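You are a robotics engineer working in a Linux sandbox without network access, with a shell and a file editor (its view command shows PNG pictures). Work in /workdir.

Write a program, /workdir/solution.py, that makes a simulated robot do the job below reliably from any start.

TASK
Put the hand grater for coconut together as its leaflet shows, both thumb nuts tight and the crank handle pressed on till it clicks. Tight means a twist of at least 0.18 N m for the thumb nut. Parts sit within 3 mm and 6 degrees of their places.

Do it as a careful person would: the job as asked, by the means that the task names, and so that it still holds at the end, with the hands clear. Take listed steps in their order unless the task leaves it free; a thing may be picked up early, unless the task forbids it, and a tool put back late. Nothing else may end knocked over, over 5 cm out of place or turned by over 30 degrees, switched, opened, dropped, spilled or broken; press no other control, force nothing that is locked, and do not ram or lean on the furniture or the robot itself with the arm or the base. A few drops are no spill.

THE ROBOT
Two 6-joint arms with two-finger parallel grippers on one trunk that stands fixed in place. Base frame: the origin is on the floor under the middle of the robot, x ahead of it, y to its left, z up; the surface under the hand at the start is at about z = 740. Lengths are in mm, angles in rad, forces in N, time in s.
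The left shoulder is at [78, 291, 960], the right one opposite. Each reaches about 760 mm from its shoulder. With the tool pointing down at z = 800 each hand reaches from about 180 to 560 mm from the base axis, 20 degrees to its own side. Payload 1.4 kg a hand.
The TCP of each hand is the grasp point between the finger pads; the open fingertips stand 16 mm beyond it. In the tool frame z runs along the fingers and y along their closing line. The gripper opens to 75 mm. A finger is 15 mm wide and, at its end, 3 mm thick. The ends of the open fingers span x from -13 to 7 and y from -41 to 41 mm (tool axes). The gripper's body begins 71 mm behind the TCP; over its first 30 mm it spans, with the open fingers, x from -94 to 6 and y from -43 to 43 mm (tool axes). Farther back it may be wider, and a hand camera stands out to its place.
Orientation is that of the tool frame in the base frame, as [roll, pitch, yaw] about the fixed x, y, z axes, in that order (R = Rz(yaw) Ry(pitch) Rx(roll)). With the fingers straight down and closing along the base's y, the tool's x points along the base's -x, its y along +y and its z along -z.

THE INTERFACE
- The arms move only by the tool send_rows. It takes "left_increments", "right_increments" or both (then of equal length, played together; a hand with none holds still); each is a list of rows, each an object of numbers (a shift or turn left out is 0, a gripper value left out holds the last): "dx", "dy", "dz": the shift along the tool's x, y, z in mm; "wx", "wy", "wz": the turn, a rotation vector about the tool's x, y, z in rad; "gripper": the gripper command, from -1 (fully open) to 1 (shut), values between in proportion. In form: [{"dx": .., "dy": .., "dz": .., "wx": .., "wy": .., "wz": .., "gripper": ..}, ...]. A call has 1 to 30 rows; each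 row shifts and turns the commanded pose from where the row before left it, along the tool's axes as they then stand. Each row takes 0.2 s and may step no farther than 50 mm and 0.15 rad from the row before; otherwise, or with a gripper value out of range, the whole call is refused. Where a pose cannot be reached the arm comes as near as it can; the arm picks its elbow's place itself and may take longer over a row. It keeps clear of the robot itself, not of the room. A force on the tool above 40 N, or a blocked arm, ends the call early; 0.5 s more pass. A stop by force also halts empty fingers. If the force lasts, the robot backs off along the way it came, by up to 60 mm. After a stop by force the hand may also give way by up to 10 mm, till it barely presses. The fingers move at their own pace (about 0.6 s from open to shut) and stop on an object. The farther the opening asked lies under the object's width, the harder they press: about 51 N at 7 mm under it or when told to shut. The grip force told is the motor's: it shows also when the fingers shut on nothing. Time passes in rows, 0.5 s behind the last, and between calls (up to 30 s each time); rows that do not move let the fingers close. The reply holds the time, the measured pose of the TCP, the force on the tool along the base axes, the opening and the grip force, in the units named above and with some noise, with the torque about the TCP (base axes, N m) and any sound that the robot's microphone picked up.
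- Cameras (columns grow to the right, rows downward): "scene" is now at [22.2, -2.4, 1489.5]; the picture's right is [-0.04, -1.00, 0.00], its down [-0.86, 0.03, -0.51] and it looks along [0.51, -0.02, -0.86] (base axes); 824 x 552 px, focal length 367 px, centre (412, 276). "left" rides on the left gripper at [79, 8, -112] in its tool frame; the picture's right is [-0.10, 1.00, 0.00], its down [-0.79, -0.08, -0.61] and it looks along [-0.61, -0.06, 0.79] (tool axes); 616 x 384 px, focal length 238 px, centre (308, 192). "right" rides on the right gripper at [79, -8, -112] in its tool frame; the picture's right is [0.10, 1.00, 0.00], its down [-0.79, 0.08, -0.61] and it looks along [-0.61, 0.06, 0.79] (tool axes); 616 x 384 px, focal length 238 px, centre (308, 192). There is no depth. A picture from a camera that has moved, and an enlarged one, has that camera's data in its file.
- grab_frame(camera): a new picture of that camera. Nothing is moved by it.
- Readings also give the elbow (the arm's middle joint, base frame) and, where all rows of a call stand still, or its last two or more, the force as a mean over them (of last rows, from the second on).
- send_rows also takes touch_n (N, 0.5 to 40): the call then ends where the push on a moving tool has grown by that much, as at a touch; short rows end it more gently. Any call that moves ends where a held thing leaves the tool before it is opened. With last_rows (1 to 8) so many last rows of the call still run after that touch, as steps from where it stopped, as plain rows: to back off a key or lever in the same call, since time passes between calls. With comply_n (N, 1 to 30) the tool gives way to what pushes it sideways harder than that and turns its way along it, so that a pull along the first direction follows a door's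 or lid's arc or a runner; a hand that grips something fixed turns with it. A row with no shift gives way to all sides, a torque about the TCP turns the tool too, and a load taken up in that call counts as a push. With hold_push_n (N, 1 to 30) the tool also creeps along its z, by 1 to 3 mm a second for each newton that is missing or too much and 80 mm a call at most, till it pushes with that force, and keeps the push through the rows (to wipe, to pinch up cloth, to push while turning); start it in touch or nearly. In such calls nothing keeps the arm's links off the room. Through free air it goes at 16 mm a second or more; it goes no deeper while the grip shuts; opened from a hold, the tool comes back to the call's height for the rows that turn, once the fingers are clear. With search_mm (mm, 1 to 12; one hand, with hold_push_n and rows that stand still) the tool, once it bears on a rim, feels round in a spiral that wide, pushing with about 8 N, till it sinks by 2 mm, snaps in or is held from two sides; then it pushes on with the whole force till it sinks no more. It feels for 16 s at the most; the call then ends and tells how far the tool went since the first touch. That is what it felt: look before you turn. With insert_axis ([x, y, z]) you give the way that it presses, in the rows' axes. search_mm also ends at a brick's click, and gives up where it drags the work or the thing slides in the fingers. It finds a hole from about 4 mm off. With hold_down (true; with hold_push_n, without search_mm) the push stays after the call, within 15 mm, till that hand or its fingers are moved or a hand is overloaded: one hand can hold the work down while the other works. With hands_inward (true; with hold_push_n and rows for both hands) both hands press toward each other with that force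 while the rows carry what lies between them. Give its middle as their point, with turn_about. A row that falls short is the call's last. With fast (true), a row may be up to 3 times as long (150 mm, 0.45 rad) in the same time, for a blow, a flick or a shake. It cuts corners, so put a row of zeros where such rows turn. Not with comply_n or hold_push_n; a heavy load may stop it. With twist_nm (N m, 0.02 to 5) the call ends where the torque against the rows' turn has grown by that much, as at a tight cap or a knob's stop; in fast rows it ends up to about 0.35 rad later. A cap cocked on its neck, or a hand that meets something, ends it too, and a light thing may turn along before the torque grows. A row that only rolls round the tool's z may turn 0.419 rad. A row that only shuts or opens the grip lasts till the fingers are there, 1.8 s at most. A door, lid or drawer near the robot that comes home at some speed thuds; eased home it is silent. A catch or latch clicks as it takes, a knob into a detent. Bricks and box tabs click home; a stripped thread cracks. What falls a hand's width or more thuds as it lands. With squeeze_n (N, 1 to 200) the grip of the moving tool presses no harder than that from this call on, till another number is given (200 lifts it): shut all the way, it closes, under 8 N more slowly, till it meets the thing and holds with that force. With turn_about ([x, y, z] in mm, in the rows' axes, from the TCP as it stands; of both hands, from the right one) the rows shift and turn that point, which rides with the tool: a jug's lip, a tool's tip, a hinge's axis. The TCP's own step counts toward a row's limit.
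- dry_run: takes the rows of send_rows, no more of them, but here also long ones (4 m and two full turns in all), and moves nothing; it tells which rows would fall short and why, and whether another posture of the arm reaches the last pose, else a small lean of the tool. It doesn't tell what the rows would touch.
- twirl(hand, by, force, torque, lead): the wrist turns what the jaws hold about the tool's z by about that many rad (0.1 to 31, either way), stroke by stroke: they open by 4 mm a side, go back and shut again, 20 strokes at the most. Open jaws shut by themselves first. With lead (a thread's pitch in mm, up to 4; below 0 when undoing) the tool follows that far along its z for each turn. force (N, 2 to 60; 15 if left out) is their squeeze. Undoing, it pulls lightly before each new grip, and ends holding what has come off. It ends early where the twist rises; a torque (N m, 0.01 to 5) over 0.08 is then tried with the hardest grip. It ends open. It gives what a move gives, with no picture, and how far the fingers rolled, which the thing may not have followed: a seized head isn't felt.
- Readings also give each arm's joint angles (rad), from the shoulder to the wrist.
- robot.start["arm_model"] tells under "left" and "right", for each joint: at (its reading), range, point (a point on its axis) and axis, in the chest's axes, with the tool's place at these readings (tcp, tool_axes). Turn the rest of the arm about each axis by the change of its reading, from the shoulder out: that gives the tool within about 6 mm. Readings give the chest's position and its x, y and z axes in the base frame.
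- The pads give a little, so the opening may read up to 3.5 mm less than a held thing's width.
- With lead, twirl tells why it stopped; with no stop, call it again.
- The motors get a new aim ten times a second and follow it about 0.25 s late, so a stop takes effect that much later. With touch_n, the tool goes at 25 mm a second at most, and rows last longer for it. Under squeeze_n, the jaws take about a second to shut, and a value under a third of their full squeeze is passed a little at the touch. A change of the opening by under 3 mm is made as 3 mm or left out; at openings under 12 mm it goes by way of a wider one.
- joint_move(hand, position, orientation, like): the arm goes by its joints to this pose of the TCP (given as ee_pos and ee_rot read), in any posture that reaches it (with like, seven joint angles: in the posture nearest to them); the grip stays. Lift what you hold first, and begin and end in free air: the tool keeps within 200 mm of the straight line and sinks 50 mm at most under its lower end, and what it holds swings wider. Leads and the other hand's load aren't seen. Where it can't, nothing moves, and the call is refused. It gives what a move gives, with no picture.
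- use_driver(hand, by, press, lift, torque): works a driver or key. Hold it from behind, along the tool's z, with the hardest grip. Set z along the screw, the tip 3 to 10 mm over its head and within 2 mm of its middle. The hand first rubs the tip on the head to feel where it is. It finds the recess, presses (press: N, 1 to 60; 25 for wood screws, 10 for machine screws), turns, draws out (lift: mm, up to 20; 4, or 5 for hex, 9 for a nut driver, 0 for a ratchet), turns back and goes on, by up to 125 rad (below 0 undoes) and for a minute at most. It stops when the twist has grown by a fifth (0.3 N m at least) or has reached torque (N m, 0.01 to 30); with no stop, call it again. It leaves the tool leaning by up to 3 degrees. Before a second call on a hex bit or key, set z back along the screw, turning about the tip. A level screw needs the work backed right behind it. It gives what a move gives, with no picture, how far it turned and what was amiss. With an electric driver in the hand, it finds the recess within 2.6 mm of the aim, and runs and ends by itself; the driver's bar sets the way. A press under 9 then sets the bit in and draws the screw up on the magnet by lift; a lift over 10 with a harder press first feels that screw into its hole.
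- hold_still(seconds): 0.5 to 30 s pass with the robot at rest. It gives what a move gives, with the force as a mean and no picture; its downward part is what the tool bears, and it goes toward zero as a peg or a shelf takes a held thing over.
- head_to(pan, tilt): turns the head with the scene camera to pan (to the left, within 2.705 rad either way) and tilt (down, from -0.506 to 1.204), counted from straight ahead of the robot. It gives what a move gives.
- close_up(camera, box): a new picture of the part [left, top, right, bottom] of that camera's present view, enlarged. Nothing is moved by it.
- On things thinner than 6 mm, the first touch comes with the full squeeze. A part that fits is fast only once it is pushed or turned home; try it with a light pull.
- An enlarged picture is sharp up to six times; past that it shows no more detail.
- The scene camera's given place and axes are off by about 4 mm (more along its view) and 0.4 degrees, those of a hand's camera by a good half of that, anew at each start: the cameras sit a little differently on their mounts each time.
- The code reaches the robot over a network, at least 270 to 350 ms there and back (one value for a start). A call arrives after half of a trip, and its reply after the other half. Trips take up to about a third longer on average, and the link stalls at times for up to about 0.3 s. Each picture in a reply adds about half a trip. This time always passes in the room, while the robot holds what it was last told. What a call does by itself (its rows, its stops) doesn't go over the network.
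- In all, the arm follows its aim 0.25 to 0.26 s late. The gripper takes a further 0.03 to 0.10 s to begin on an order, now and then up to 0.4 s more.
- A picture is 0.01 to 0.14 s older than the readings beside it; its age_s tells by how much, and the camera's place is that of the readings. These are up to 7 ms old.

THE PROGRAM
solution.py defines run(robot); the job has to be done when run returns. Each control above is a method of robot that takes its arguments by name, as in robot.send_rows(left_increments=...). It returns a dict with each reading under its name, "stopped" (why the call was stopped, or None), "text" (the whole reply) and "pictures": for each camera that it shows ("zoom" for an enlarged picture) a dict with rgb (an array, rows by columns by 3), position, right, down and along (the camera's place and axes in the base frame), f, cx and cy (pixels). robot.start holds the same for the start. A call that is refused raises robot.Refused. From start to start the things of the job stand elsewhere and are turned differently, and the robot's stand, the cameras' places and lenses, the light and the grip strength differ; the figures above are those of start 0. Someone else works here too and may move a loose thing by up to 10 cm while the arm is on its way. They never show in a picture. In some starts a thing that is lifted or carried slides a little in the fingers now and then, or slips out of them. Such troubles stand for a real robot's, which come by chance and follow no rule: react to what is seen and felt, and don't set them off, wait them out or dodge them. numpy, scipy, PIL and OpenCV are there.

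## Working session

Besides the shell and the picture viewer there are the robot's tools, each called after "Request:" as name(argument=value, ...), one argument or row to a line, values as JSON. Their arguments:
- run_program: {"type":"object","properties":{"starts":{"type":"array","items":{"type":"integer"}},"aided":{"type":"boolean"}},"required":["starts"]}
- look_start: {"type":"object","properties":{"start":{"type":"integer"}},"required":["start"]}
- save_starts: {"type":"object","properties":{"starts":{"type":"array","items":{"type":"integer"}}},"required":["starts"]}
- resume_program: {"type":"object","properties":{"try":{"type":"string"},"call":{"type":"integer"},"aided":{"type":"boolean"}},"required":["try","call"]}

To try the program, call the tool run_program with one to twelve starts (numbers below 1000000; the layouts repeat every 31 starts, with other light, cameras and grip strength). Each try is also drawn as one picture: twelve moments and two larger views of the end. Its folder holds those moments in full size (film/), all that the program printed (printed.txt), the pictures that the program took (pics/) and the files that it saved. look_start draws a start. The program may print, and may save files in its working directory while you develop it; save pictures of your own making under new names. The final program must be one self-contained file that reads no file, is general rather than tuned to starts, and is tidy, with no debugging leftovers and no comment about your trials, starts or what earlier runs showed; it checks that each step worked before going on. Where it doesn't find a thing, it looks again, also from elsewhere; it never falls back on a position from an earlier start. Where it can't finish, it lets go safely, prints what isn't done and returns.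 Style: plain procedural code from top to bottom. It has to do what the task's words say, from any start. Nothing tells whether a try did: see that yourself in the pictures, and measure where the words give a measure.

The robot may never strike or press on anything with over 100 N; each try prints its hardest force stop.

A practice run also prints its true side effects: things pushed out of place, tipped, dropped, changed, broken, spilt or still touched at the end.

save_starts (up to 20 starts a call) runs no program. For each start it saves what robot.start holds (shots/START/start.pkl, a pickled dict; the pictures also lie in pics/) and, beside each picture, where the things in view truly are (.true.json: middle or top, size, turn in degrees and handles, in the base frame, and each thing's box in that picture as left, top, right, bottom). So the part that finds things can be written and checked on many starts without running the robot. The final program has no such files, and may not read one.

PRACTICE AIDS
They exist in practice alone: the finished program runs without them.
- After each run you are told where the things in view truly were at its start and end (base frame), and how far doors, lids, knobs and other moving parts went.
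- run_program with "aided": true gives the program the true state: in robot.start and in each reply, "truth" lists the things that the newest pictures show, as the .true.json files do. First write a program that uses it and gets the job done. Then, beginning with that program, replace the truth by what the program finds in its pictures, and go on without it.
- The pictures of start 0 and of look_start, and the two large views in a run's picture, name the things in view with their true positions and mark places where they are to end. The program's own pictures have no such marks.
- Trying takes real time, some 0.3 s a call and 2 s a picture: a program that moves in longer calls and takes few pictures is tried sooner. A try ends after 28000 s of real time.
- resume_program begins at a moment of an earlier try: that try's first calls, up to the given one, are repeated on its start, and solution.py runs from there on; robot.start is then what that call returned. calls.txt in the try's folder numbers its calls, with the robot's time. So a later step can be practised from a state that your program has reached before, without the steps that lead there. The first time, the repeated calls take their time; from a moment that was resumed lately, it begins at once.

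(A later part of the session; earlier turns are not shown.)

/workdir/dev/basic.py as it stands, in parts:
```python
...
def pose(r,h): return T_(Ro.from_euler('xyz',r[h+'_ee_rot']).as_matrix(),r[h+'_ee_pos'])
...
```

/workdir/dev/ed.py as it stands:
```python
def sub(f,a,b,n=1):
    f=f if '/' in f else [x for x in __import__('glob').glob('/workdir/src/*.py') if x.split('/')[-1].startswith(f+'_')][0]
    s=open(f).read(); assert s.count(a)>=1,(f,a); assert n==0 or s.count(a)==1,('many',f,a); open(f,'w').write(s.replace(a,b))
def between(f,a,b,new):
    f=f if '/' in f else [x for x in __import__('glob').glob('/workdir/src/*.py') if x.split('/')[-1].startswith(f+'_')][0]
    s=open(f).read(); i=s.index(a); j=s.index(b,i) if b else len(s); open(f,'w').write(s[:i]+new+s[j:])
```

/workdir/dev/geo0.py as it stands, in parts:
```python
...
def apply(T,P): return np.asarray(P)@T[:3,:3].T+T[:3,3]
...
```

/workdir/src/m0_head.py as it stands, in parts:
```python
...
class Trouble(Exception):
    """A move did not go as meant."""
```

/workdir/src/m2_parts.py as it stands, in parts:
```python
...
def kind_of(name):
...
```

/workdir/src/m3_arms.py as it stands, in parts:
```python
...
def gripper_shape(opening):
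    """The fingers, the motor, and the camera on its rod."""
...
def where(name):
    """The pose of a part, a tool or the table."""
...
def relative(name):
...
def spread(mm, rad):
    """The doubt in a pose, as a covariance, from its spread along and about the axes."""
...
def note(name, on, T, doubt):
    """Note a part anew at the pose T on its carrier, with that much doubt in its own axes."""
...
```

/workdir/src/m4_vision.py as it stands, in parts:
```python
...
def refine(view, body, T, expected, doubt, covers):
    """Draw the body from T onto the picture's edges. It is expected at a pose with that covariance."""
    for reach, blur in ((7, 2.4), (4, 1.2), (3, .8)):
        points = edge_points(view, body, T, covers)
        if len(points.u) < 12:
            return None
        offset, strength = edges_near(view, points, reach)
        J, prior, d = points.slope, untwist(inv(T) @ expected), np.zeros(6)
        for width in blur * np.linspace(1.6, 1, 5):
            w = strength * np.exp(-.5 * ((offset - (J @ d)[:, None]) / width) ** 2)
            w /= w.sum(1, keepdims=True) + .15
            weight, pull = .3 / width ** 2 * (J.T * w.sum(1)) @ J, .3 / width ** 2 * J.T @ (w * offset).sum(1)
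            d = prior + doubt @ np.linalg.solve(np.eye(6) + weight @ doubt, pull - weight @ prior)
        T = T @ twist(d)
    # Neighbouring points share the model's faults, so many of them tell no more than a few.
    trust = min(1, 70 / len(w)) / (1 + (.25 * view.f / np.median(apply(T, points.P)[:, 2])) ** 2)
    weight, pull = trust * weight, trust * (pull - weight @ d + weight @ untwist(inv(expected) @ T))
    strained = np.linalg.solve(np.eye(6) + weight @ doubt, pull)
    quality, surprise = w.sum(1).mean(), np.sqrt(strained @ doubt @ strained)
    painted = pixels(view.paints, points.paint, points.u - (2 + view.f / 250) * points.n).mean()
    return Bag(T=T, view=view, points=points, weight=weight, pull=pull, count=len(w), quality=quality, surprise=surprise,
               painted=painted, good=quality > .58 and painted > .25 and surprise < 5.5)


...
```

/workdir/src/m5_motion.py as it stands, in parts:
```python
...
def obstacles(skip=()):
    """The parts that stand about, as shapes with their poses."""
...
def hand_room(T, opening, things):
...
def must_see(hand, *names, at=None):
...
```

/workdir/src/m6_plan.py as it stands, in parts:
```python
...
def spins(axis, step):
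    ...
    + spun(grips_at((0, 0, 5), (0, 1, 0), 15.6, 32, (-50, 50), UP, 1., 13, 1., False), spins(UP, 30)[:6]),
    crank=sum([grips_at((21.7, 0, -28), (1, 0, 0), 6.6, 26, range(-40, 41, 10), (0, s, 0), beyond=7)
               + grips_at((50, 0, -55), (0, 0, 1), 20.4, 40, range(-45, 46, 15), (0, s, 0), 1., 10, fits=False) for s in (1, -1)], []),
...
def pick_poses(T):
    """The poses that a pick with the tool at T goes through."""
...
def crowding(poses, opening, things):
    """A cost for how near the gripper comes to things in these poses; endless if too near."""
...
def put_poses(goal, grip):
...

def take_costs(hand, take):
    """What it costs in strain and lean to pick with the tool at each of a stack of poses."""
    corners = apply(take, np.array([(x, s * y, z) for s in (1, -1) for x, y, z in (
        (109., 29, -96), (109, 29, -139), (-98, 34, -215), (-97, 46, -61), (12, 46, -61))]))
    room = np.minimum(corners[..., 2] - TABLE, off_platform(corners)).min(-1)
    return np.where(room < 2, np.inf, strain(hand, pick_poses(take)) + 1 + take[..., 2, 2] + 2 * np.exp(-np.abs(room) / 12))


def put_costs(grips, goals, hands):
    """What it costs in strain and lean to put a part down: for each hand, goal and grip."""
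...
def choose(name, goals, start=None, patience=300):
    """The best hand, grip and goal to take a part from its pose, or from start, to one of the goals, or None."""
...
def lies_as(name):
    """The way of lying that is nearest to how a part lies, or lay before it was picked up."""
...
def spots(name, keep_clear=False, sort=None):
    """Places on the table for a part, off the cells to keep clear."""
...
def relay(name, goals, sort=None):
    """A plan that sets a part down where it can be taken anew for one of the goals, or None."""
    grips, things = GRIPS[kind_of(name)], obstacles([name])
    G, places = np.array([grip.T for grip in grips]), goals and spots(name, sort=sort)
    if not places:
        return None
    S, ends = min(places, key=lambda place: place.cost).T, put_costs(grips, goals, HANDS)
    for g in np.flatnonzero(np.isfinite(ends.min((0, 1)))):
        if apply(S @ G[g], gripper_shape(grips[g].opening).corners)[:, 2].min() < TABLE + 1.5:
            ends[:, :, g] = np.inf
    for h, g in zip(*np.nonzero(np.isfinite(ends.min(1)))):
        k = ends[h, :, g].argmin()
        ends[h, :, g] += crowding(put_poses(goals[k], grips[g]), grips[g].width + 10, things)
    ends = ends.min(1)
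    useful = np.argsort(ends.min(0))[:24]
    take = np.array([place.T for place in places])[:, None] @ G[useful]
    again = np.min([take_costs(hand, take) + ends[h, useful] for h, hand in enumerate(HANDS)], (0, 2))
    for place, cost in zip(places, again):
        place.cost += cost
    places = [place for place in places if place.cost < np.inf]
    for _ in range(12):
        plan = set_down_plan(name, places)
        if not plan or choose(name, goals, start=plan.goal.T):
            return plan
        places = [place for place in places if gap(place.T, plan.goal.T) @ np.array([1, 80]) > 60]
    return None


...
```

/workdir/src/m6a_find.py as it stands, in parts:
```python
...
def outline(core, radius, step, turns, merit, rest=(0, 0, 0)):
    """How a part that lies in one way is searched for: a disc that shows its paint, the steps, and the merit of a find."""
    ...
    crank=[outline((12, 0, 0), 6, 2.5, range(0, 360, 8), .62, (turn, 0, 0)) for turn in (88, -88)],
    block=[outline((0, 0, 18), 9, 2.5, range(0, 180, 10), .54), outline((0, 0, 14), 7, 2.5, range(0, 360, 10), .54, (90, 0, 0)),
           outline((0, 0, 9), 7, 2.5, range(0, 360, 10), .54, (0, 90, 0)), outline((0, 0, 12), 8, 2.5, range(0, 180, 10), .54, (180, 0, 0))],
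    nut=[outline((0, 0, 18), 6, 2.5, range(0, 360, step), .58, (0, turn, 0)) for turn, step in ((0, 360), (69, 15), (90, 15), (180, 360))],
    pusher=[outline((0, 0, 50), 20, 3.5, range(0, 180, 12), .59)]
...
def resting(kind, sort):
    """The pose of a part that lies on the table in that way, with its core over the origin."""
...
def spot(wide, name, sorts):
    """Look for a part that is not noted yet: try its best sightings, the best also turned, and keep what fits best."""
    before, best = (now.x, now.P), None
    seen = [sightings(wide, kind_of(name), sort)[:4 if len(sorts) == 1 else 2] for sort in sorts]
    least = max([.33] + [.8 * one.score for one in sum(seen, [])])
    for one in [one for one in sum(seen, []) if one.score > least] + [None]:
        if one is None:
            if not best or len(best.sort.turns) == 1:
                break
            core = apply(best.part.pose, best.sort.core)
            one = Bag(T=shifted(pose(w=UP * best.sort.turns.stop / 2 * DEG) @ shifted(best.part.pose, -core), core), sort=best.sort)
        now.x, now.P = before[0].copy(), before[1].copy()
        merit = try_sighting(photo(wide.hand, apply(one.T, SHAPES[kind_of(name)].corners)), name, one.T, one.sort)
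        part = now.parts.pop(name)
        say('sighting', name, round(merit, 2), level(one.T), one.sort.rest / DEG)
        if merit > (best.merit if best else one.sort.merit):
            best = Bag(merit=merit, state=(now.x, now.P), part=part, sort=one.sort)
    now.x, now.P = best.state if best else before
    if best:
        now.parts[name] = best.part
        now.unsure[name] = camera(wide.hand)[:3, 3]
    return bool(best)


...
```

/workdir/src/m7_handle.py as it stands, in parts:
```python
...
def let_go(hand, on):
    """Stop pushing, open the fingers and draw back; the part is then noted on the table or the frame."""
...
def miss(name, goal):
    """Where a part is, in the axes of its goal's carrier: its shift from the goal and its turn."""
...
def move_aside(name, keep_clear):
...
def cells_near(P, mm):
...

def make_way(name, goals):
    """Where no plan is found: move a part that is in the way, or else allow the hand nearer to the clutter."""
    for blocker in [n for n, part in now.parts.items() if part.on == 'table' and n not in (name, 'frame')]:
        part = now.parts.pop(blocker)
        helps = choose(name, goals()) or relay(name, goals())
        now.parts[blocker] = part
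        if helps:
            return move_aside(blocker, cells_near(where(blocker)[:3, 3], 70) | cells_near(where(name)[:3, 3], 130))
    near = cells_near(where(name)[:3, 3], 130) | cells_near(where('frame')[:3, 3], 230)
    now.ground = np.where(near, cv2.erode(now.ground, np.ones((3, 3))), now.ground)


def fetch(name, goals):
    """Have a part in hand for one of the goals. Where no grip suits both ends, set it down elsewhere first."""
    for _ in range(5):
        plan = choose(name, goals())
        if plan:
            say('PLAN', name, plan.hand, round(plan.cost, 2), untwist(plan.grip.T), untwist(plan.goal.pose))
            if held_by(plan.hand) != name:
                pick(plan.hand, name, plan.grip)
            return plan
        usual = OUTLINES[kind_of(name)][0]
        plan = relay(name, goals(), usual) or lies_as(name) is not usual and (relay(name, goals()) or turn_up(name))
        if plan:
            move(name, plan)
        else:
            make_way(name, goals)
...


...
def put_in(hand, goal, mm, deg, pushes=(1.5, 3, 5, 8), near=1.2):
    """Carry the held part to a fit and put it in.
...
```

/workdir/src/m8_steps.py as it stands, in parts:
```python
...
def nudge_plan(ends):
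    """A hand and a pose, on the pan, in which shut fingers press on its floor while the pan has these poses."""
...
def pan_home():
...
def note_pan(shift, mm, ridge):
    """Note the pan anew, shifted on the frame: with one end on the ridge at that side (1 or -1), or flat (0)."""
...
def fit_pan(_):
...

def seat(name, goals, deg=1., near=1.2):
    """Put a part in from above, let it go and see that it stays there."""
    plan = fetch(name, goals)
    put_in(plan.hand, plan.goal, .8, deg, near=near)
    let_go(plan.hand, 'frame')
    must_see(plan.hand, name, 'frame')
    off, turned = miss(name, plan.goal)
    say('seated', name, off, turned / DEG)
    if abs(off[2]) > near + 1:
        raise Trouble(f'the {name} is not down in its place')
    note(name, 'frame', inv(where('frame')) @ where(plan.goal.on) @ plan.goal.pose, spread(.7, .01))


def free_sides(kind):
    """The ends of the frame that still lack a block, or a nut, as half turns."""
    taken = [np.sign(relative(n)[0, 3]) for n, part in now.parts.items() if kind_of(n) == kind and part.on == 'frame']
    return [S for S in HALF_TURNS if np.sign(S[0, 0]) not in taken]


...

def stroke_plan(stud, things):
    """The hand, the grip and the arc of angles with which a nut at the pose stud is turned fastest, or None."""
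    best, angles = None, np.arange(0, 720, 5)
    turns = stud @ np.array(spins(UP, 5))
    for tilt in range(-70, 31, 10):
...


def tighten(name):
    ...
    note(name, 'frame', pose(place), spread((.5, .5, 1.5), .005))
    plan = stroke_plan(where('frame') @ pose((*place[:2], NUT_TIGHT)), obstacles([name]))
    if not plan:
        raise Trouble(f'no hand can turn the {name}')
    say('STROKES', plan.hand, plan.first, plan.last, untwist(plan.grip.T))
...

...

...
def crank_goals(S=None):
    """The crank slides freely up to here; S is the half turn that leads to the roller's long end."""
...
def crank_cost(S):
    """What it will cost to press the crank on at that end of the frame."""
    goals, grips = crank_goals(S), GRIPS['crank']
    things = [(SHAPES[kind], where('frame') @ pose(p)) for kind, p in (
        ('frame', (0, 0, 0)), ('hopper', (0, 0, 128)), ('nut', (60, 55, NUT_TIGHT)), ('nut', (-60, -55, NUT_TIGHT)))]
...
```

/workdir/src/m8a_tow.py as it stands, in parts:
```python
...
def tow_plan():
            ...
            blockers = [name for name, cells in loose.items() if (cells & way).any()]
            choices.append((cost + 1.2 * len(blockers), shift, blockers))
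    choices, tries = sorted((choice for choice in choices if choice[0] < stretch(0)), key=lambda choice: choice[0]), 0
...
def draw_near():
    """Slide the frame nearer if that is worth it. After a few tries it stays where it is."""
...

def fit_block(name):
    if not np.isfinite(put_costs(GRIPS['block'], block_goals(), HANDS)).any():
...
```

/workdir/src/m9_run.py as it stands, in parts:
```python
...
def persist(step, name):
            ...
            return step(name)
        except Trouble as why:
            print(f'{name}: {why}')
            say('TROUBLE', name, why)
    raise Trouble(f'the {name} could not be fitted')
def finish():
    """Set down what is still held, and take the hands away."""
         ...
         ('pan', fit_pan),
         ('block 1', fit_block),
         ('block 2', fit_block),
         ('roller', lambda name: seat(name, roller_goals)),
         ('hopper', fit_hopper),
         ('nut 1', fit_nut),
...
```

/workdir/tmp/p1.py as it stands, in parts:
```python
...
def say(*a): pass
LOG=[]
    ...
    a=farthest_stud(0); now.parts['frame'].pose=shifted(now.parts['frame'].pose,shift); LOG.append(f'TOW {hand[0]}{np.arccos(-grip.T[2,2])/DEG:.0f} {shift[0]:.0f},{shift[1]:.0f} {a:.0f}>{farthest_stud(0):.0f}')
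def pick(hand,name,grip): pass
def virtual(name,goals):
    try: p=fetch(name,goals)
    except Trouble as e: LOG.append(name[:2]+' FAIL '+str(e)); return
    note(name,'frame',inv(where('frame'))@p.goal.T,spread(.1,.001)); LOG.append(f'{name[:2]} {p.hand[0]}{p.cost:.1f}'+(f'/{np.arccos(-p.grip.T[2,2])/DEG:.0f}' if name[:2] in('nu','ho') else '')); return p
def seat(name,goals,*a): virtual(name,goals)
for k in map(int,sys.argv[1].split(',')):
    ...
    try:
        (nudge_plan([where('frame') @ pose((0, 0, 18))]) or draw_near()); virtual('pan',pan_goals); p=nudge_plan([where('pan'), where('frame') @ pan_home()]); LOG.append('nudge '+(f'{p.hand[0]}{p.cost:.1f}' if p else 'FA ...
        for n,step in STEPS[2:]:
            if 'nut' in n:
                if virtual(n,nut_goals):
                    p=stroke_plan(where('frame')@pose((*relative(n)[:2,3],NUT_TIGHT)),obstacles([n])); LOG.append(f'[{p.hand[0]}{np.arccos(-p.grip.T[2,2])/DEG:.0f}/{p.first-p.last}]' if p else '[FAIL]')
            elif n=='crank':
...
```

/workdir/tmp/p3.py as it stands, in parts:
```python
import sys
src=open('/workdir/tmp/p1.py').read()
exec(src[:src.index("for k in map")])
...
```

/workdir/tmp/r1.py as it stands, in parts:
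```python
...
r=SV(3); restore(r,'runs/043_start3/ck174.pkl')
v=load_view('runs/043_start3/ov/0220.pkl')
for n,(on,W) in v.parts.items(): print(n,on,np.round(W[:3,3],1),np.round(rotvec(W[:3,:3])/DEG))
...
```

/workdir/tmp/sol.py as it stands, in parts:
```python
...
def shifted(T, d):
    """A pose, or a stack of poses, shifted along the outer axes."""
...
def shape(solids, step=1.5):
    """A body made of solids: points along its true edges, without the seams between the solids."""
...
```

```bash
cd /workdir; grep -n "def load_view" -A12 dev/*.py | head -30; grep -n "def restore" -A14 dev/*.py | head -40; sed -i "s#^r=SV(3)#exec([l for l in ['pass']][0])\nr=SV(3)#; s#v=load_view('runs/043_start3/ov/0220.pkl')#v=Bag(**pickle.load(open('runs/043_start3/ov/0220.pkl','rb')))#" tmp/r1.py; python tmp/r1.py 2>&1 | tail -60
```

```text
dev/dims.py:4:def load_view(path):
dev/dims.py-5-    d=pickle.load(open(path,'rb')); g=np.log(cv2.GaussianBlur(d['rgb'].astype(np.float32),(0,0),.7)+18)
dev/dims.py-6-    return Bag(hand=d['hand'],rgb=d['rgb'],f=d['f'],centre=d['centre'],edges=None,C=d['C'],parts=d['parts'],good=d['good'],path=path,opening=d['opening'],mount=d['mount'],
dev/dims.py-7-      image=np.dstack([g.mean(2),1.6*(g[...,0]-g[...,1]),1.2*(g[...,2]-g[...,1])]),paints=paint_maps(d['rgb']),gripper=(finger_solids(d['opening']),inv(d['mount']),1.5))
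dev/dims.py-8-def covers(v,name): return [v.gripper]+[(SHAPES[kind_of(n)].solids,inv(v.C)@T,1.) for n,(on,T) in v.parts.items() if n!=name]
dev/dims.py-9-def fit_dims(views,name,make,par,steps,rounds=2,doubt=np.diag(np.r_[[1.5]*3,[.01]*3]**2),width=1.):
dev/dims.py-10-    Ts=[inv(v.C)@v.parts[name][1] for v in views]; cov=[covers(v,name) for v in views]
dev/dims.py-11-    def score(par):
dev/dims.py-12-        b=shape(make(**par)); tot=cnt=0
dev/dims.py-13-        for v,T,c in zip(views,Ts,cov):
dev/dims.py-14-            p=edge_points(v,b,T,c)
dev/dims.py-15-            if len(p.u)<12: continue
dev/dims.py-16-            o,s=edges_near(v,p,3); tot+=(s*np.exp(-.5*(o/width)**2)).max(1).sum(); cnt+=len(o)
--
dev/fit0.py:57:def load_views(run):
dev/fit0.py-58-    L=pickle.load(open(run+'/log.pkl','rb')); views=[]
dev/fit0.py-59-    for e in L:
dev/fit0.py-60-        if e['name'] not in('grab_frame','close_up') or e['args']['camera']=='scene': continue
dev/fit0.py-61-        h=e['args']['camera']; pic=e['pics'].get(h) or e['pics']['zoom']
dev/fit0.py-62-        if e['name']=='grab_frame':
dev/fit0.py-63-            C=cam_pose(pic); views.append(dict(pics=[pic],C=C,C0=C.copy(),sig=[20]*3+[.1]*3,f0=pic['f'],occ=[(fingers(e['state'][h+'_gripper_width']),CAM[h],3)],h=h,state=e['state'],n_=e['n']))
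dev/fit0.py-64-        else: views[-1]['pics'].append(pic)
dev/fit0.py-65-    return views
dev/fit0.py-66-def scene_view(run,ids):
dev/fit0.py-67-    pics=[]
dev/fit0.py-68-    for i in ids:
dev/fit0.py-69-        p=json.load(open(f'{run}/pics/{i}.json')); p['rgb']=np.array(Image.open(f'{run}/pics/{i}.png').convert('RGB')); pics.append(p)
dev/tools.py:59:def restore(robot,path):
dev/tools.py-60-    d,DEV.n=pickle.load(open(path,'rb')); now.picked_at={}; now.bare_sag={}; now.towing=0; vars(now).update(d); now.robot=robot
dev/tools.py-61-    now.parts={n:Bag(shape=SHAPES[kind_of(n)],**p) for n,p in d['parts'].items()}
dev/tools.py-62-    if 'left_ee_pos' in robot.start: now.reply=robot.start; now.read={h:read_pose(robot.start,h) for h in HANDS}
dev/tools.py-63-def from_truth(things):
dev/tools.py-64-    for n,T in truth_poses(things).items(): note(n,'table',T,flat_spread(T,1,.015) if n not in('crank','roller') else spread(2,.05))
dev/tools.py-65-def rel(n,on='frame'):
dev/tools.py-66-    d=untwist(inv(where(on))@where(n)); return np.r_[d[:3],d[3:]/DEG]
dev/tools.py-67-def err(h,T):
dev/tools.py-68-    S=tool(h); return np.r_[S[:3,3]-T[:3,3],rotvec(S[:3,:3]@T[:3,:3].T)/DEG]
dev/tools.py-69-
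dev/tools.py-70-def ground_from_truth(things,keep=False):
dev/tools.py-71-    g=now.ground if keep else np.full(CELLS,TABLE); X,Y=np.meshgrid(*[CORNER[i]+CELL*(np.arange(CELLS[i])+.5) for i in (0,1)],indexing='ij')
dev/tools.py-72-    for t in things:
dev/tools.py-73-        if t['name'] in TRUE_NAMES or 'size' not in t or 'centre' not in t or t['foot_top_z'][0]<700: continue
pan frame [ 597.8 -138.4  758.5] [ 0. -0. 78.]
roller table [425.4 -57.8 763.1] [  0.   0. -96.]
block 1 frame [ 584.4 -198.5  821.7] [-0. -0. 78.]
nut 1 table [ 359.2 -203.   740. ] [-0.  0.  0.]
hopper table [587.7  66.6 740. ] [-0. -0. 83.]
frame table [ 597.4 -140.   739.9] [-0. -0. 78.]
crank table [ 358.4 -241.   753.1] [ 67. -69. -72.]
nut 2 table [ 577.8 -371.   740. ] [-0. -0.  0.]
pusher table [ 391.9 -374.2  740. ] [  0.   0. 169.]
block 2 table [ 495.4 -309.   784. ] [178.  28.   0.]
None
[ 0.  10.7 12.5 -0.7 -0.7 -1.5] [inf 1.3] [np.float64(3.8), np.float64(4.6), np.float64(8.5)] [np.float64(9.7), np.float64(24.1), 25.0] 9.5
[ 0.  10.5 12.3 -0.5 -0.5 -1.5] [inf 0.4] [np.float64(15.6), np.float64(24.4), np.float64(14.4)] [np.float64(15.6), 25.0, 25.0] 9.5
[ 0.  13.5  9.7 -0.5  0.5  1.5] [inf 0.7] [np.float64(-3.6), np.float64(7.3), np.float64(7.5)] [np.float64(14.4), 25.0, 25.0] 9.5
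[ -0.  -10.5   9.7  -0.5   0.5   1.5] [inf 0.7] [np.float64(-0.4), np.float64(7.6), np.float64(7.9)] [np.float64(14.4), 25.0, 25.0] 9.5
[ -0.  -13.3  12.5  -0.7  -0.7  -1.5] [inf 1.3] [np.float64(-5.1), np.float64(-4.5), np.float64(7.3)] [np.float64(9.7), np.float64(24.1), 25.0] 9.5
[ -0.  -13.5  12.3  -0.5  -0.5  -1.5] [inf 0.4] [np.float64(7.2), np.float64(10.0), np.float64(7.7)] [np.float64(15.6), 25.0, 25.0] 9.5
```

```bash
cd /workdir; cat > tmp/e1.py <<'E'
import sys; sys.path.insert(0,'dev')
from ed import *
# finding: handicap for unusual ways of lying
sub('m6a',"""outline((0, 0, 14), 7, 2.5, range(0, 360, 10), .54, (90, 0, 0)),
           outline((0, 0, 9), 7, 2.5, range(0, 360, 10), .54, (0, 90, 0)), outline((0, 0, 12), 8, 2.5, range(0, 180, 10), .54, (180, 0, 0))],
    nut=[outline((0, 0, 18), 6, 2.5, range(0, 360, step), .58, (0, turn, 0)) for turn, step in ((0, 360), (69, 15), (90, 15), (180, 360))],""",
"""outline((0, 0, 14), 7, 2.5, range(0, 360, 10), .55, (90, 0, 0)),
           outline((0, 0, 9), 7, 2.5, range(0, 360, 10), .55, (0, 90, 0)), outline((0, 0, 12), 8, 2.5, range(0, 180, 10), .62, (180, 0, 0))],
    nut=[outline((0, 0, 18), 6, 2.5, range(0, 360, step), merit, (0, turn, 0))
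         for turn, step, merit in ((0, 360, .58), (69, 15, .58), (90, 15, .58), (180, 360, .63))],""")
sub('m6a',"""        if merit > (best.merit if best else one.sort.merit):
            best = Bag(merit=merit, state""","""        if merit - one.sort.merit > (best.lead if best else 0):
            best = Bag(lead=merit - one.sort.merit, state""")
sub('m4',"painted=painted, good=quality > .58 and painted > .25 and surprise < 5.5)","good=quality > .58 and painted > (.08 if quality > .76 else .25) and surprise < 5.5, painted=painted)")
between('m7',"def make_way(name, goals):","def fetch(",'''def make_way(name, planner):
    """Where the planner finds nothing for a part: move another that is in the way, or else allow the hand nearer to the clutter."""
    for blocker in [n for n, part in now.parts.items() if part.on == 'table' and n not in (name, 'frame')]:
        part, home = now.parts[blocker], where(blocker)
        part.pose = shifted(home, (2000, 0, 0))
        helps = planner()
        part.pose = home
        if helps:
            return move_aside(blocker, cells_near(home[:3, 3], 70) | cells_near(where(name)[:3, 3], 130))
    near = cells_near(where(name)[:3, 3], 130) | cells_near(where('frame')[:3, 3], 230)
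    now.ground = np.where(near, cv2.erode(now.ground, np.ones((3, 3))), now.ground)


''')
sub('m7',"            make_way(name, goals)","            make_way(name, lambda: choose(name, goals()) or relay(name, goals()))")
between('m8',"def seat(","def free_sides",'''def seat(name, goals, deg=1., near=1.2):
    """Put a part in from above, let it go and see that it stays there. One that does not counts as loose again."""
    if now.parts[name].on != 'frame':
        plan = fetch(name, goals)
        put_in(plan.hand, plan.goal, .8, deg, near=near)
        now.last_goal = plan.goal
        let_go(plan.hand, 'frame')
        must_see(plan.hand, name, 'frame')
    off, turned = miss(name, now.last_goal)
    say('seated', name, off, turned / DEG)
    if abs(off[2]) > near + 1 or norm(off) > 6:
        note(name, 'table', where(name), spread(1.5, .03))
        raise Trouble(f'the {name} is not down in its place')
    note(name, 'frame', inv(where('frame')) @ where(now.last_goal.on) @ now.last_goal.pose, spread(.7, .01))


''')
sub('m8',"""    plan = stroke_plan(where('frame') @ pose((*place[:2], NUT_TIGHT)), obstacles([name]))
    if not plan:
        raise""","""    plan = stroke_plan(name)
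    if not plan:
        make_way(name, lambda: stroke_plan(name))
        raise""")
sub('m8','''def stroke_plan(stud, things):
    """The hand, the grip and the arc of angles with which a nut at the pose stud is turned fastest, or None."""
    best, angles = None, np.arange(0, 720, 5)
    turns = stud @ np.array(spins(UP, 5))''','''def stroke_plan(name):
    """The hand, the grip and the arc of angles with which a nut on its stud is turned fastest, or None."""
    best, angles, things = None, np.arange(0, 720, 5), obstacles([name])
    turns = where('frame') @ pose((*relative(name)[:2, 3], NUT_TIGHT)) @ np.array(spins(UP, 5))''')
sub('m8a',"1.2 * len(blockers)",".6 * len(blockers)")
between('m8a',"def fit_block(name):",None,'''def bring_frame(_):
    """Sliding shakes the pan about, so afterwards it is brought to the middle again."""
    draw_near()
    if now.towing:
        note_pan(0, 2.5, 0)
        fit_pan('pan')
''')
sub('m9',"""         ('block 1', fit_block),
         ('block 2', fit_block),
""","""         ('frame', bring_frame),
         ('block 1', lambda name: seat(name, block_goals)),
         ('block 2', lambda name: seat(name, block_goals)),
""")
sub('m9',"('hopper', fit_hopper)","('hopper', lambda name: seat(name, hopper_goals, .5, 3.))")
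sub('m9',"""        except Trouble as why:
            print(f'{name}: {why}')
            say('TROUBLE', name, why)""","""        except (Trouble, ValueError) as why:
            print(f'{name}: {why}')
            say('TROUBLE', name, why, '' if isinstance(why, Trouble) else __import__('traceback').format_exc())""")
sub('m9',"""    except Trouble as why:
        print(why)
    finish()""","""    except Exception as why:
        print(why)
        say('GIVE UP', __import__('traceback').format_exc())
    finish()""")
E
python tmp/e1.py; python - <<'E'
s=open('/workdir/tmp/p1.py').read()
s=s.replace("note('pan','frame',pan_home(),spread(.1,.001))\n","note('pan','frame',pan_home(),spread(.1,.001))\n        draw_near(); p=nudge_plan([where('pan')]); LOG.append('nudge '+(f'{p.hand[0]}{p.cost:.1f}' if p else 'FAIL'))\n").replace("STEPS[2:]","STEPS[3:]").replace("stroke_plan(where('frame')@pose((*relative(n)[:2,3],NUT_TIGHT)),obstacles([n]))","stroke_plan(n) or make_way(n,lambda:stroke_plan(n)) or stroke_plan(n)")
open('/workdir/tmp/p1.py','w').write(s)
E
(timeout 560 python tmp/p1.py 0,2,4,5,7,8,12,13 sv > tmp/sv.txt 2>&1 &) ; timeout 560 python tmp/p1.py 0,1,2,3,4,5,6,7,8,9,10,11,12,13,14,15,16,17,18,19 > tmp/optc.txt 2>&1; cut -c1-260 tmp/optc.txt; echo; cut -c1-260 tmp/sv.txt
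```

```text
 0 pa l1.5 nudge r1.5 (rol r2) (pus l1) TOW r50 -105,-15 571>469 nudge r0.3 bl l0.5 bl r1.1 ro r1.0 ho l0.9/30 nu r0.7/15 [r10/140] nu r1.3/30 [r10/140] (cra r3) cr r1.4 pu l1.4 6s
 1 pa l1.3 nudge l0.7 (rol r2) TOW l50 -90,-30 572>479 nudge r0.3 bl r1.2 bl l1.6 ro r2.0 ho l0.5/20 nu r0.9/15 [l30/150] nu r0.9/15 [r10/125] (cra r2) cr r1.4 pu r1.4 6s
 2 pa l1.6 nudge l1.3 (blo l1) (rol r2) (nut r1) TOW l50 -120,15 590>474 nudge l0.3 bl l0.3 bl l0.5 ro r1.0 ho l1.1/20 nu r0.6/0 [l10/140] nu r3.1/45 [l10/140] cr l1.3 pu r1.5 10s
 3 pa r1.3 nudge r0.8 (blo r1) (rol r3) (nut r2) TOW r60 -120,15 590>476 nudge r0.3 bl r0.4 bl r0.7 (pus r1) ro r1.9 ho l3.1/50 nu r1.0/0 [r10/140] nu r1.2/30 [r10/130] (pus r1) cr r1.8 pu r1.2 10s
 4 pa r1.3 nudge r0.6 (rol r2) TOW r50 -75,0 546>471 nudge r0.3 bl r0.6 bl r0.3 ro r0.8 ho r0.9/30 nu r0.4/0 [r30/140] nu r0.8/15 [r10/150] cr r1.1 pu r1.0 4s
 5 pa l1.1 nudge l0.8 (rol r2) (nut r1) TOW l50 -105,0 569>475 nudge l0.3 bl l0.4 (blo l2) bl l0.8 ro r1.0 ho l1.2/20 nu l0.5/0 [l30/150] nu r0.8/15 [r10/120] cr r1.1 pu r1.6 10s
 6 pa l1.2 nudge l0.7 (blo l0) (blo r1) (rol r2) TOW r60 -150,-15 619>491 nudge l0.3 bl l0.3 bl r0.4 ro r2.1 ho l0.5/10 nu l1.1/15 [l30/150] nu r1.2/30 [l20/110] (pus r1) cr r1.5 pu r1.3 9s
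 7 (pan l1) pa r1.8 nudge FAIL (blo l1) (rol l2) (hop r4) (nut r1) TOW r50 -195,15 678>488 nudge l0.2 bl l0.3 bl l0.7 ro r2.4 ho r1.7/40 nu r1.0/15 [l30/150] nu l1.8/30 [l20/100] cr r2.3 pu r2.9 26s
 8 pa l1.7 nudge l1.0 (rol l3) (pus r2) (cra r3) (nut r2) TOW r50 -105,-135 621>477 nudge r0.3 bl r0.5 bl r0.6 ro l2.6 ho l3.3/50 nu r0.5/0 [r0/125] nu r0.9/15 [r10/140] cr FAIL no grip takes the crank to its place pu r1.2 22s
 9 pa l1.2 nudge r0.5 nudge r0.3 bl r1.0 bl r0.9 ro r2.1 ho l2.6/40 nu r0.9/15 [l30/140] nu r1.2/30 [r40/75] (cra r3) cr r1.4 pu r1.3 12s
10 pa l1.2 nudge l0.5 nudge l0.3 (blo l1) bl l0.3 bl l0.7 ro l2.0 ho l0.3/10 nu l0.6/0 [l30/150] nu l1.4/30 [l30/80] (pus l1) cr l1.4 pu l1.0 7s
11 pa l1.1 nudge l0.7 (blo l1) (blo r1) (rol r2) (cra r3) TOW r60 -150,-45 622>470 nudge l0.3 bl l0.3 bl r0.3 ro r0.9 ho l1.0/20 nu r1.0/0 [r10/130] nu r0.8/15 [l30/150] cr r1.4 pu r1.5 10s
12 pa l1.2 nudge l0.6 (rol l2) TOW l50 -90,0 570>481 nudge l0.3 bl l0.4 bl l1.2 ro l0.9 ho l2.0/40 nu l1.4/30 [l10/125] nu l1.2/30 [l10/120] cr l1.1 pu l1.2 4s
13 pa l1.3 nudge r0.8 (rol r2) TOW r50 -105,0 581>485 nudge r0.3 bl r0.9 bl l0.7 ro r1.4 ho l1.1/30 nu r1.1/15 [l30/150] nu r1.0/15 [r40/80] cr r1.2 pu r1.4 4s
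14 pa l1.1 nudge l0.5 nudge l0.3 bl l2.0 bl l2.3 ro l0.9 ho l0.5/0 nu l0.5/0 [l30/150] nu l1.2/15 [r70/70] cr l1.6 pu l1.5 2s
15 pa l1.1 nudge l0.8 (rol l1) (cra r2) (nut r2) TOW r50 -120,-90 623>476 nudge r0.3 (blo l2) bl l0.6 bl r0.8 ro l2.0 ho l1.2/30 nu r0.8/0 [r10/140] nu r1.1/15 [r10/130] (pus r1) cr r1.4 pu r1.2 10s
16 pa l1.0 nudge l0.5 (rol l3) TOW l50 -60,0 523>466 nudge l0.2 bl l1.6 bl l1.8 ro l0.9 ho l0.3/0 nu l0.5/0 [l30/150] nu l1.4/30 [l10/150] cr l1.7 pu l1.0 4s
17 pa l1.9 nudge r0.5 nudge r0.3 bl r1.2 (blo l3) bl l0.8 ro r2.9 ho l1.5/30 nu r0.8/0 [l30/150] nu r0.8/15 [r40/85] (pus r1) (cra r3) cr r1.4 pu r1.5 5s
18 pa l1.1 nudge l0.5 (rol l4) TOW l50 -60,0 528>469 nudge l0.2 bl l0.3 bl l0.3 (pus r2) ro l1.2 ho l0.7/20 nu l0.4/0 [l30/150] nu l0.8/15 [l10/150] cr l1.5 (pus r2) pu l0.9 10s
19 pa l1.3 nudge r0.7 (blo l0) (rol r2) TOW r50 -90,0 559>473 nudge r0.3 bl l0.8 bl r0.6 ro r0.9 ho l1.8/40 nu r0.8/0 [r10/140] nu r0.9/15 [r10/130] cr r1.1 pu r1.2 5s

 0 pa l1.5 nudge r1.2 (rol l3) (pus r2) TOW r50 -105,0 571>476 nudge r0.3 bl l0.5 bl r1.1 ro l1.0 ho l0.9/30 nu r0.8/15 [r10/140] nu r1.3/30 [r10/130] cr FAIL no grip takes the crank to its place pu r1.2 12s
 2 pa l1.6 nudge l1.2 (rol l1) (blo r1) (nut l2) TOW r40 -120,0 586>476 nudge l0.3 bl r0.6 bl l0.8 (rol l2) ro l1.8 ho l1.0/20 nu l0.6/0 [r30/150] nu r3.2/45 [l10/115] cr l1.5 pu r1.5 9s
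 4 pa r1.3 nudge r0.6 (rol r2) TOW r50 -75,-15 554>479 nudge r0.3 bl r0.7 bl r0.4 ro r1.8 ho r1.0/30 nu r0.4/0 [r30/140] nu r1.1/0 [r10/140] (pus r1) cr r1.4 pu r1.1 4s
 5 pa l1.1 nudge r0.8 (rol l2) (nut r1) TOW r60 -105,-15 571>469 nudge r0.3 (blo r2) bl l0.5 bl r0.5 ro l0.9 ho l1.3/30 nu l0.5/0 [l30/150] nu r0.8/15 [r10/115] cr r1.4 pu r1.4 7s
 7 (pan l5) pa r2.0 nudge FAIL (hop l3) TOW r50 -180,135 674>470 nudge l0.2 bl l0.2 bl l0.4 ro l2.4 ho l1.1/10 nu l0.5/0 [l30/150] nu l1.9/30 [l10/150] cr FAIL no grip takes the crank to its place (pus r2) pu l0.8 13s
 8 pa l1.7 nudge l1.0 (cra r4) (nut l2) (pus r4) (rol l3) TOW r50 -105,-135 619>476 nudge r0.3 bl r1.0 bl r0.6 ro l2.2 (hop l4) ho r1.3/40 nu l1.2/15 [r0/125] nu r1.8/15 [r10/130] cr r1.4 pu r1.3 24s
12 pa l1.2 nudge l0.7 (rol l2) TOW l50 -90,-15 570>479 nudge l0.3 bl l0.3 bl l1.2 ro l0.9 ho l2.2/40 nu l1.4/30 [l10/125] nu l1.3/30 [l10/150] cr l1.4 pu l1.1 4s
13 pa l1.3 nudge r0.8 (rol l3) TOW r50 -120,0 584>474 nudge r0.3 bl r1.0 (blo r2) bl l0.7 ro l1.0 ho l1.2/30 nu r1.1/15 [l30/150] nu r1.1/15 [r40/75] cr r1.4 pu r1.4 5s
```

```bash
cd /workdir; cat > tmp/mapdraw.py <<'E'
def draw_map(path,extra=()):
    s=6; im=np.zeros(CELLS+(3,),np.uint8)+40; im[now.table]=(90,140,190); im[now.ground>TABLE]=(60,60,200)
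    im=cv2.resize(im[::-1,::-1],None,fx=s,fy=s,interpolation=cv2.INTER_NEAREST).copy()
    def px(P): return np.int32(np.c_[(900-P[:,1])/10*s,(1000-P[:,0])/10*s])
    for n,p in now.parts.items():
        for so in p.shape.solids: cv2.polylines(im,[cv2.convexHull(px(apply(where(n),so.corners)))],True,(255,255,255) if p.on=='table' else (0,255,255),1)
        if p.on=='table': cv2.putText(im,n[:3],tuple(map(int,px(where(n)[None,:3,3])[0])),0,.45,(0,255,0),1)
    for h in HANDS: cv2.circle(im,tuple(map(int,px(ARM_BASE[h][None,:3,3])[0])),int(505/10*s),(200,200,200),1)
    cv2.imwrite(path,im[150:,100:-100]); return im[150:,100:-100]
E
sed -e "s/^LOG=\[\]/LOG=[]; exec(open('tmp\/mapdraw.py').read()); IMS=[]/" -e "s/    except Trouble as e: LOG.append(name\[:2\]+' FAIL '+str(e)); return/    except Trouble as e: LOG.append(name[:2]+' FAIL '+str(e)); IMS.append(draw_map('tmp\/a.png')); cv2.imwrite('tmp\/a.png',np.vstack(IMS)); pickle.dump(({k:v for k,v in vars(now).items() if k not in ('robot','view','fits')}),open(f'tmp\/fail{k}.pkl','wb')) if 0 else why(name,goals); return/" tmp/p1.py > tmp/p1d.py
python - <<'E'
s=open('/workdir/tmp/p1d.py').read()
s=s.replace("def pick(hand","""def why(name,goals):
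    grips=GRIPS[kind_of(name)]; take=where(name)@np.array([g.T for g in grips]); things=obstacles([name]); G=goals()
    pc=put_costs(grips,G,HANDS)
    print('goals',len(G),'put ok',np.isfinite(pc).sum((1,2)),'spots',len(spots(name)))
    for h,hand in enumerate(HANDS):
        c=take_costs(hand,take); ok=np.flatnonzero(np.isfinite(c))
        print(hand,'take',[(int(g),grips[g].fits,round(min(hand_room(T,grips[g].opening,things) for T in pick_poses(take[g])[:3]))) for g in ok])
        print(hand,'put',sorted({int(g) for k,g in zip(*np.nonzero(np.isfinite(pc[h]))) if crowding(put_poses(G[k],grips[g]),grips[g].width+10,things)<np.inf}))
def pick(hand""")
open('/workdir/tmp/p1d.py','w').write(s)
E
python tmp/p1d.py 0,7 sv | cut -c1-400; cp tmp/a.png tmp/b.png; python tmp/p1d.py 8 | cut -c1-400; python -c "
import cv2,numpy as np
a=np.vstack([cv2.imread('tmp/b.png'),cv2.imread('tmp/a.png')]); cv2.imwrite('tmp/a.png',a)"
```

```text
goals 24 put ok [ 35 105] spots 3157
left take [(40, True, 1), (57, False, -7)]
left put [9, 10, 11, 41, 42, 43, 44, 45, 46, 47, 48, 49]
right take [(41, True, 0), (42, True, 0), (43, True, 1), (44, True, 0), (45, True, 0), (46, True, 0), (47, True, 0), (50, False, -73), (51, False, -34), (52, False, 1), (53, False, -14), (54, False, -18), (55, False, -33), (58, False, -11), (59, False, -13), (60, False, -1), (61, False, -9), (62, False, -56)]
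right put [9, 10, 11, 12, 13, 14, 41, 42, 43, 44, 45, 46, 47, 48, 49]
 0 pa l1.5 nudge r1.2 (rol l3) (pus r2) TOW r50 -105,0 571>476 nudge r0.3 bl l0.5 bl r1.1 ro l1.0 ho l0.9/30 nu r0.8/15 [r10/140] nu r1.3/30 [r10/130] cr FAIL no grip takes the crank to its place pu r1.2 13s
goals 24 put ok [150  63] spots 2691
left take []
left put [1, 2, 3, 4, 5, 6, 7, 8, 9, 10, 11, 12, 13, 14, 32, 33, 34, 35, 36, 37, 41, 42, 43, 44, 45, 46, 47, 48, 49]
right take [(41, True, -18), (42, True, -20), (43, True, -22)]
right put [9, 10, 11, 42, 43, 44, 45, 46, 47, 48, 49]
 7 (pan l5) pa r2.0 nudge FAIL (hop l3) TOW r50 -180,135 674>470 nudge l0.2 bl l0.2 bl l0.4 ro l2.4 ho l1.1/10 nu l0.5/0 [l30/150] nu l1.9/30 [l10/150] cr FAIL no grip takes the crank to its place (pus r2) pu l0.8 12s
goals 24 put ok [92 89] spots 4330
left take []
left put [0, 1, 2, 3, 4, 5, 6, 7, 8, 32, 33]
right take [(32, True, -28), (33, True, 0), (34, True, 1), (35, True, 2), (36, True, 3), (43, True, 1), (44, True, 2), (45, True, 3), (46, True, 2), (47, True, 0), (48, True, -21), (57, False, -33), (58, False, 1), (59, False, 3)]
right put [0, 1, 2, 3, 4, 5, 6, 7, 8, 32, 33]
 8 pa l1.7 nudge l1.0 (rol l3) (pus r2) (cra r3) (nut r2) TOW r50 -105,-135 621>477 nudge r0.3 bl r0.5 bl r0.6 ro l2.6 ho l3.3/50 nu r0.5/0 [r0/125] nu r0.9/15 [r10/140] cr FAIL no grip takes the crank to its place pu r1.2 19s
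```

View /workdir/tmp/a.png

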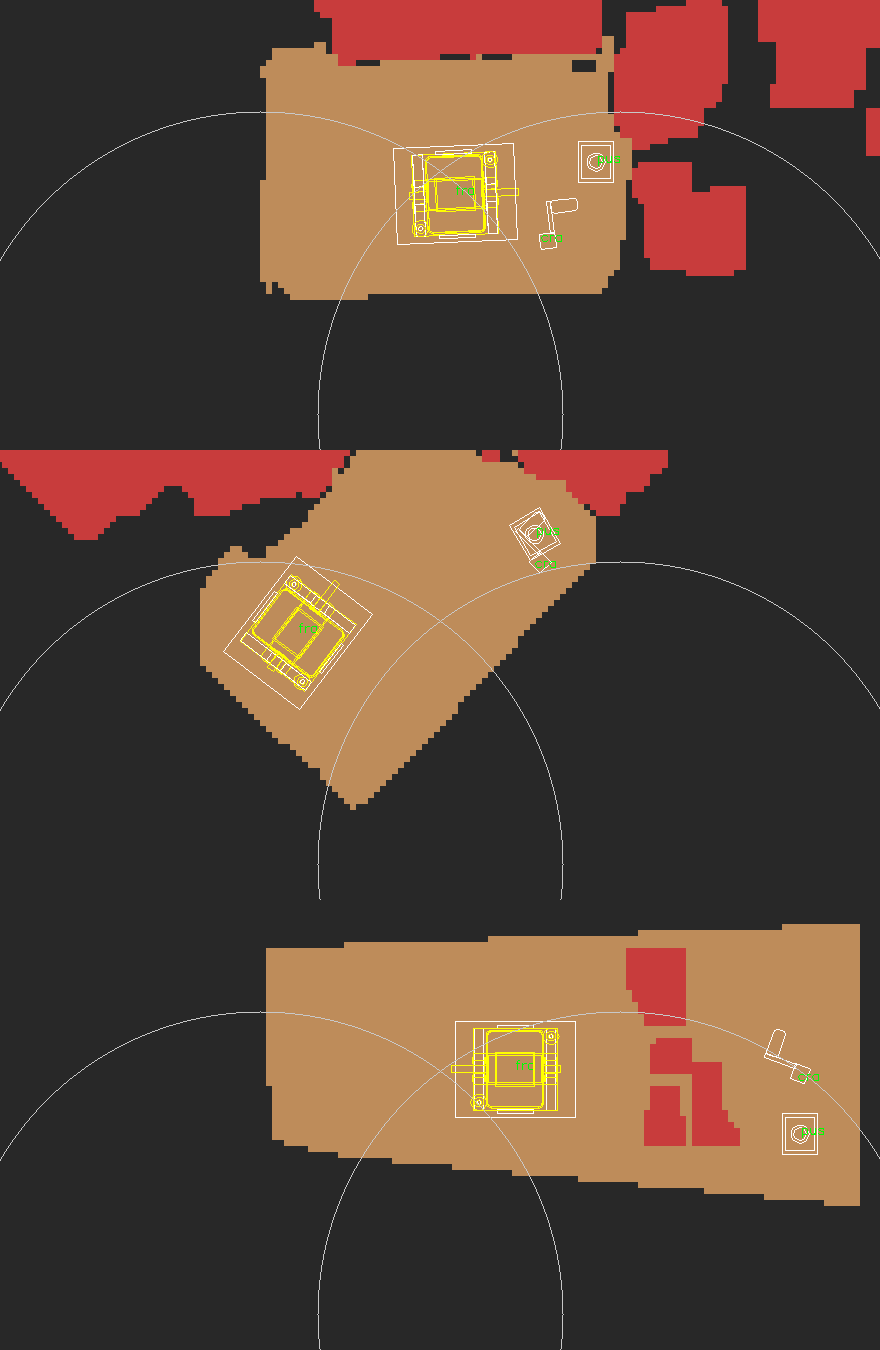

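```bash
cd /workdir; cat > tmp/e1.py <<'E'
import sys; sys.path.insert(0,'dev')
from ed import *
sub('m6',"(0, s, 0), beyond=7)","(0, s, 0), beyond=8)")
sub('m6','''def take_costs(hand, take):''','''def over_table(T, grip):
    """Whether the gripper stays over the table when it takes a part at T with that grip."""
    return apply(T @ grip.T, gripper_shape(grip.opening).corners)[:, 2].min() > TABLE + 1.5


def take_costs(hand, take):''')
sub('m6',"        if apply(S @ G[g], gripper_shape(grips[g].opening).corners)[:, 2].min() < TABLE + 1.5:","        if not over_table(S, grips[g]):")
sub('m8',"    goals, grips = crank_goals(S), GRIPS['crank']\n","    goals, grips = crank_goals(S), [grip for grip in GRIPS['crank'] if over_table(resting('crank', lies_as('crank')), grip)]\n")
E
python tmp/e1.py; sed -i "s/    print('goals'/    print(np.round(where(name),2)); print('goals'/" tmp/p1d.py; python tmp/p1d.py 0 sv | cut -c1-400;  python tmp/p1d.py 8,7 | cut -c1-400
```

```text
[[   0.13    0.04   -0.99  346.91]
 [  -0.99    0.     -0.13 -167.42]
 [   0.      1.      0.04  753.09]
 [   0.      0.      0.      1.  ]]
goals 24 put ok [ 35 105] spots 3157
left take [(40, True, 1), (57, False, -7)]
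left put [9, 10, 11, 41, 42, 43, 44, 45, 46, 47, 48, 49]
right take [(41, True, 1), (42, True, 1), (43, True, 1), (44, True, 0), (45, True, 0), (46, True, 0), (47, True, 0), (50, False, -73), (51, False, -34), (52, False, 1), (53, False, -14), (54, False, -18), (55, False, -33), (58, False, -11), (59, False, -13), (60, False, -1), (61, False, -9), (62, False, -56)]
right put [9, 10, 11, 12, 13, 14, 41, 42, 43, 44, 45, 46, 47, 48, 49]
 0 pa l1.5 nudge r1.2 (rol l3) (pus r2) TOW r50 -105,0 571>476 nudge r0.3 bl l0.5 bl r1.1 ro l1.2 ho l0.9/30 nu r0.8/15 [r10/140] nu r1.3/30 [r10/130] cr FAIL no grip takes the crank to its place pu r1.2 12s
[[   0.94    0.01   -0.34  448.72]
 [  -0.34    0.03   -0.94 -595.9 ]
 [   0.      1.      0.03  753.09]
 [   0.      0.      0.      1.  ]]
goals 24 put ok [92 89] spots 4330
left take []
left put [0, 1, 2, 3, 4, 5, 6, 7, 8, 32, 33]
right take [(32, True, -27), (33, True, 1), (34, True, 2), (35, True, 3), (36, True, 4), (43, True, 2), (44, True, 3), (45, True, 4), (46, True, 3), (47, True, 1), (48, True, -24), (57, False, -33), (58, False, 1), (59, False, 3)]
right put [0, 1, 2, 3, 4, 5, 6, 7, 8, 32, 33]
 8 pa l1.7 nudge l1.0 (rol l3) (pus r2) (cra r3) (nut r2) TOW r50 -105,-135 621>477 nudge r0.3 bl r0.5 bl r0.6 ro l3.1 ho l3.3/50 nu r0.5/0 [r0/125] nu r0.9/15 [r10/140] cr FAIL no grip takes the crank to its place pu r1.2 16s
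 7 (pan l1) (pan r1) (blo l1) (rol l2) (hop r4) (nut r1) TOW r50 -195,15 678>488 pa r1.3 nudge l0.4 nudge l0.2 bl l0.3 bl l0.7 ro l2.4 ho r1.7/40 nu r1.0/15 [l30/150] nu l1.8/30 [l20/100] cr r2.1 pu r2.9 20s
```

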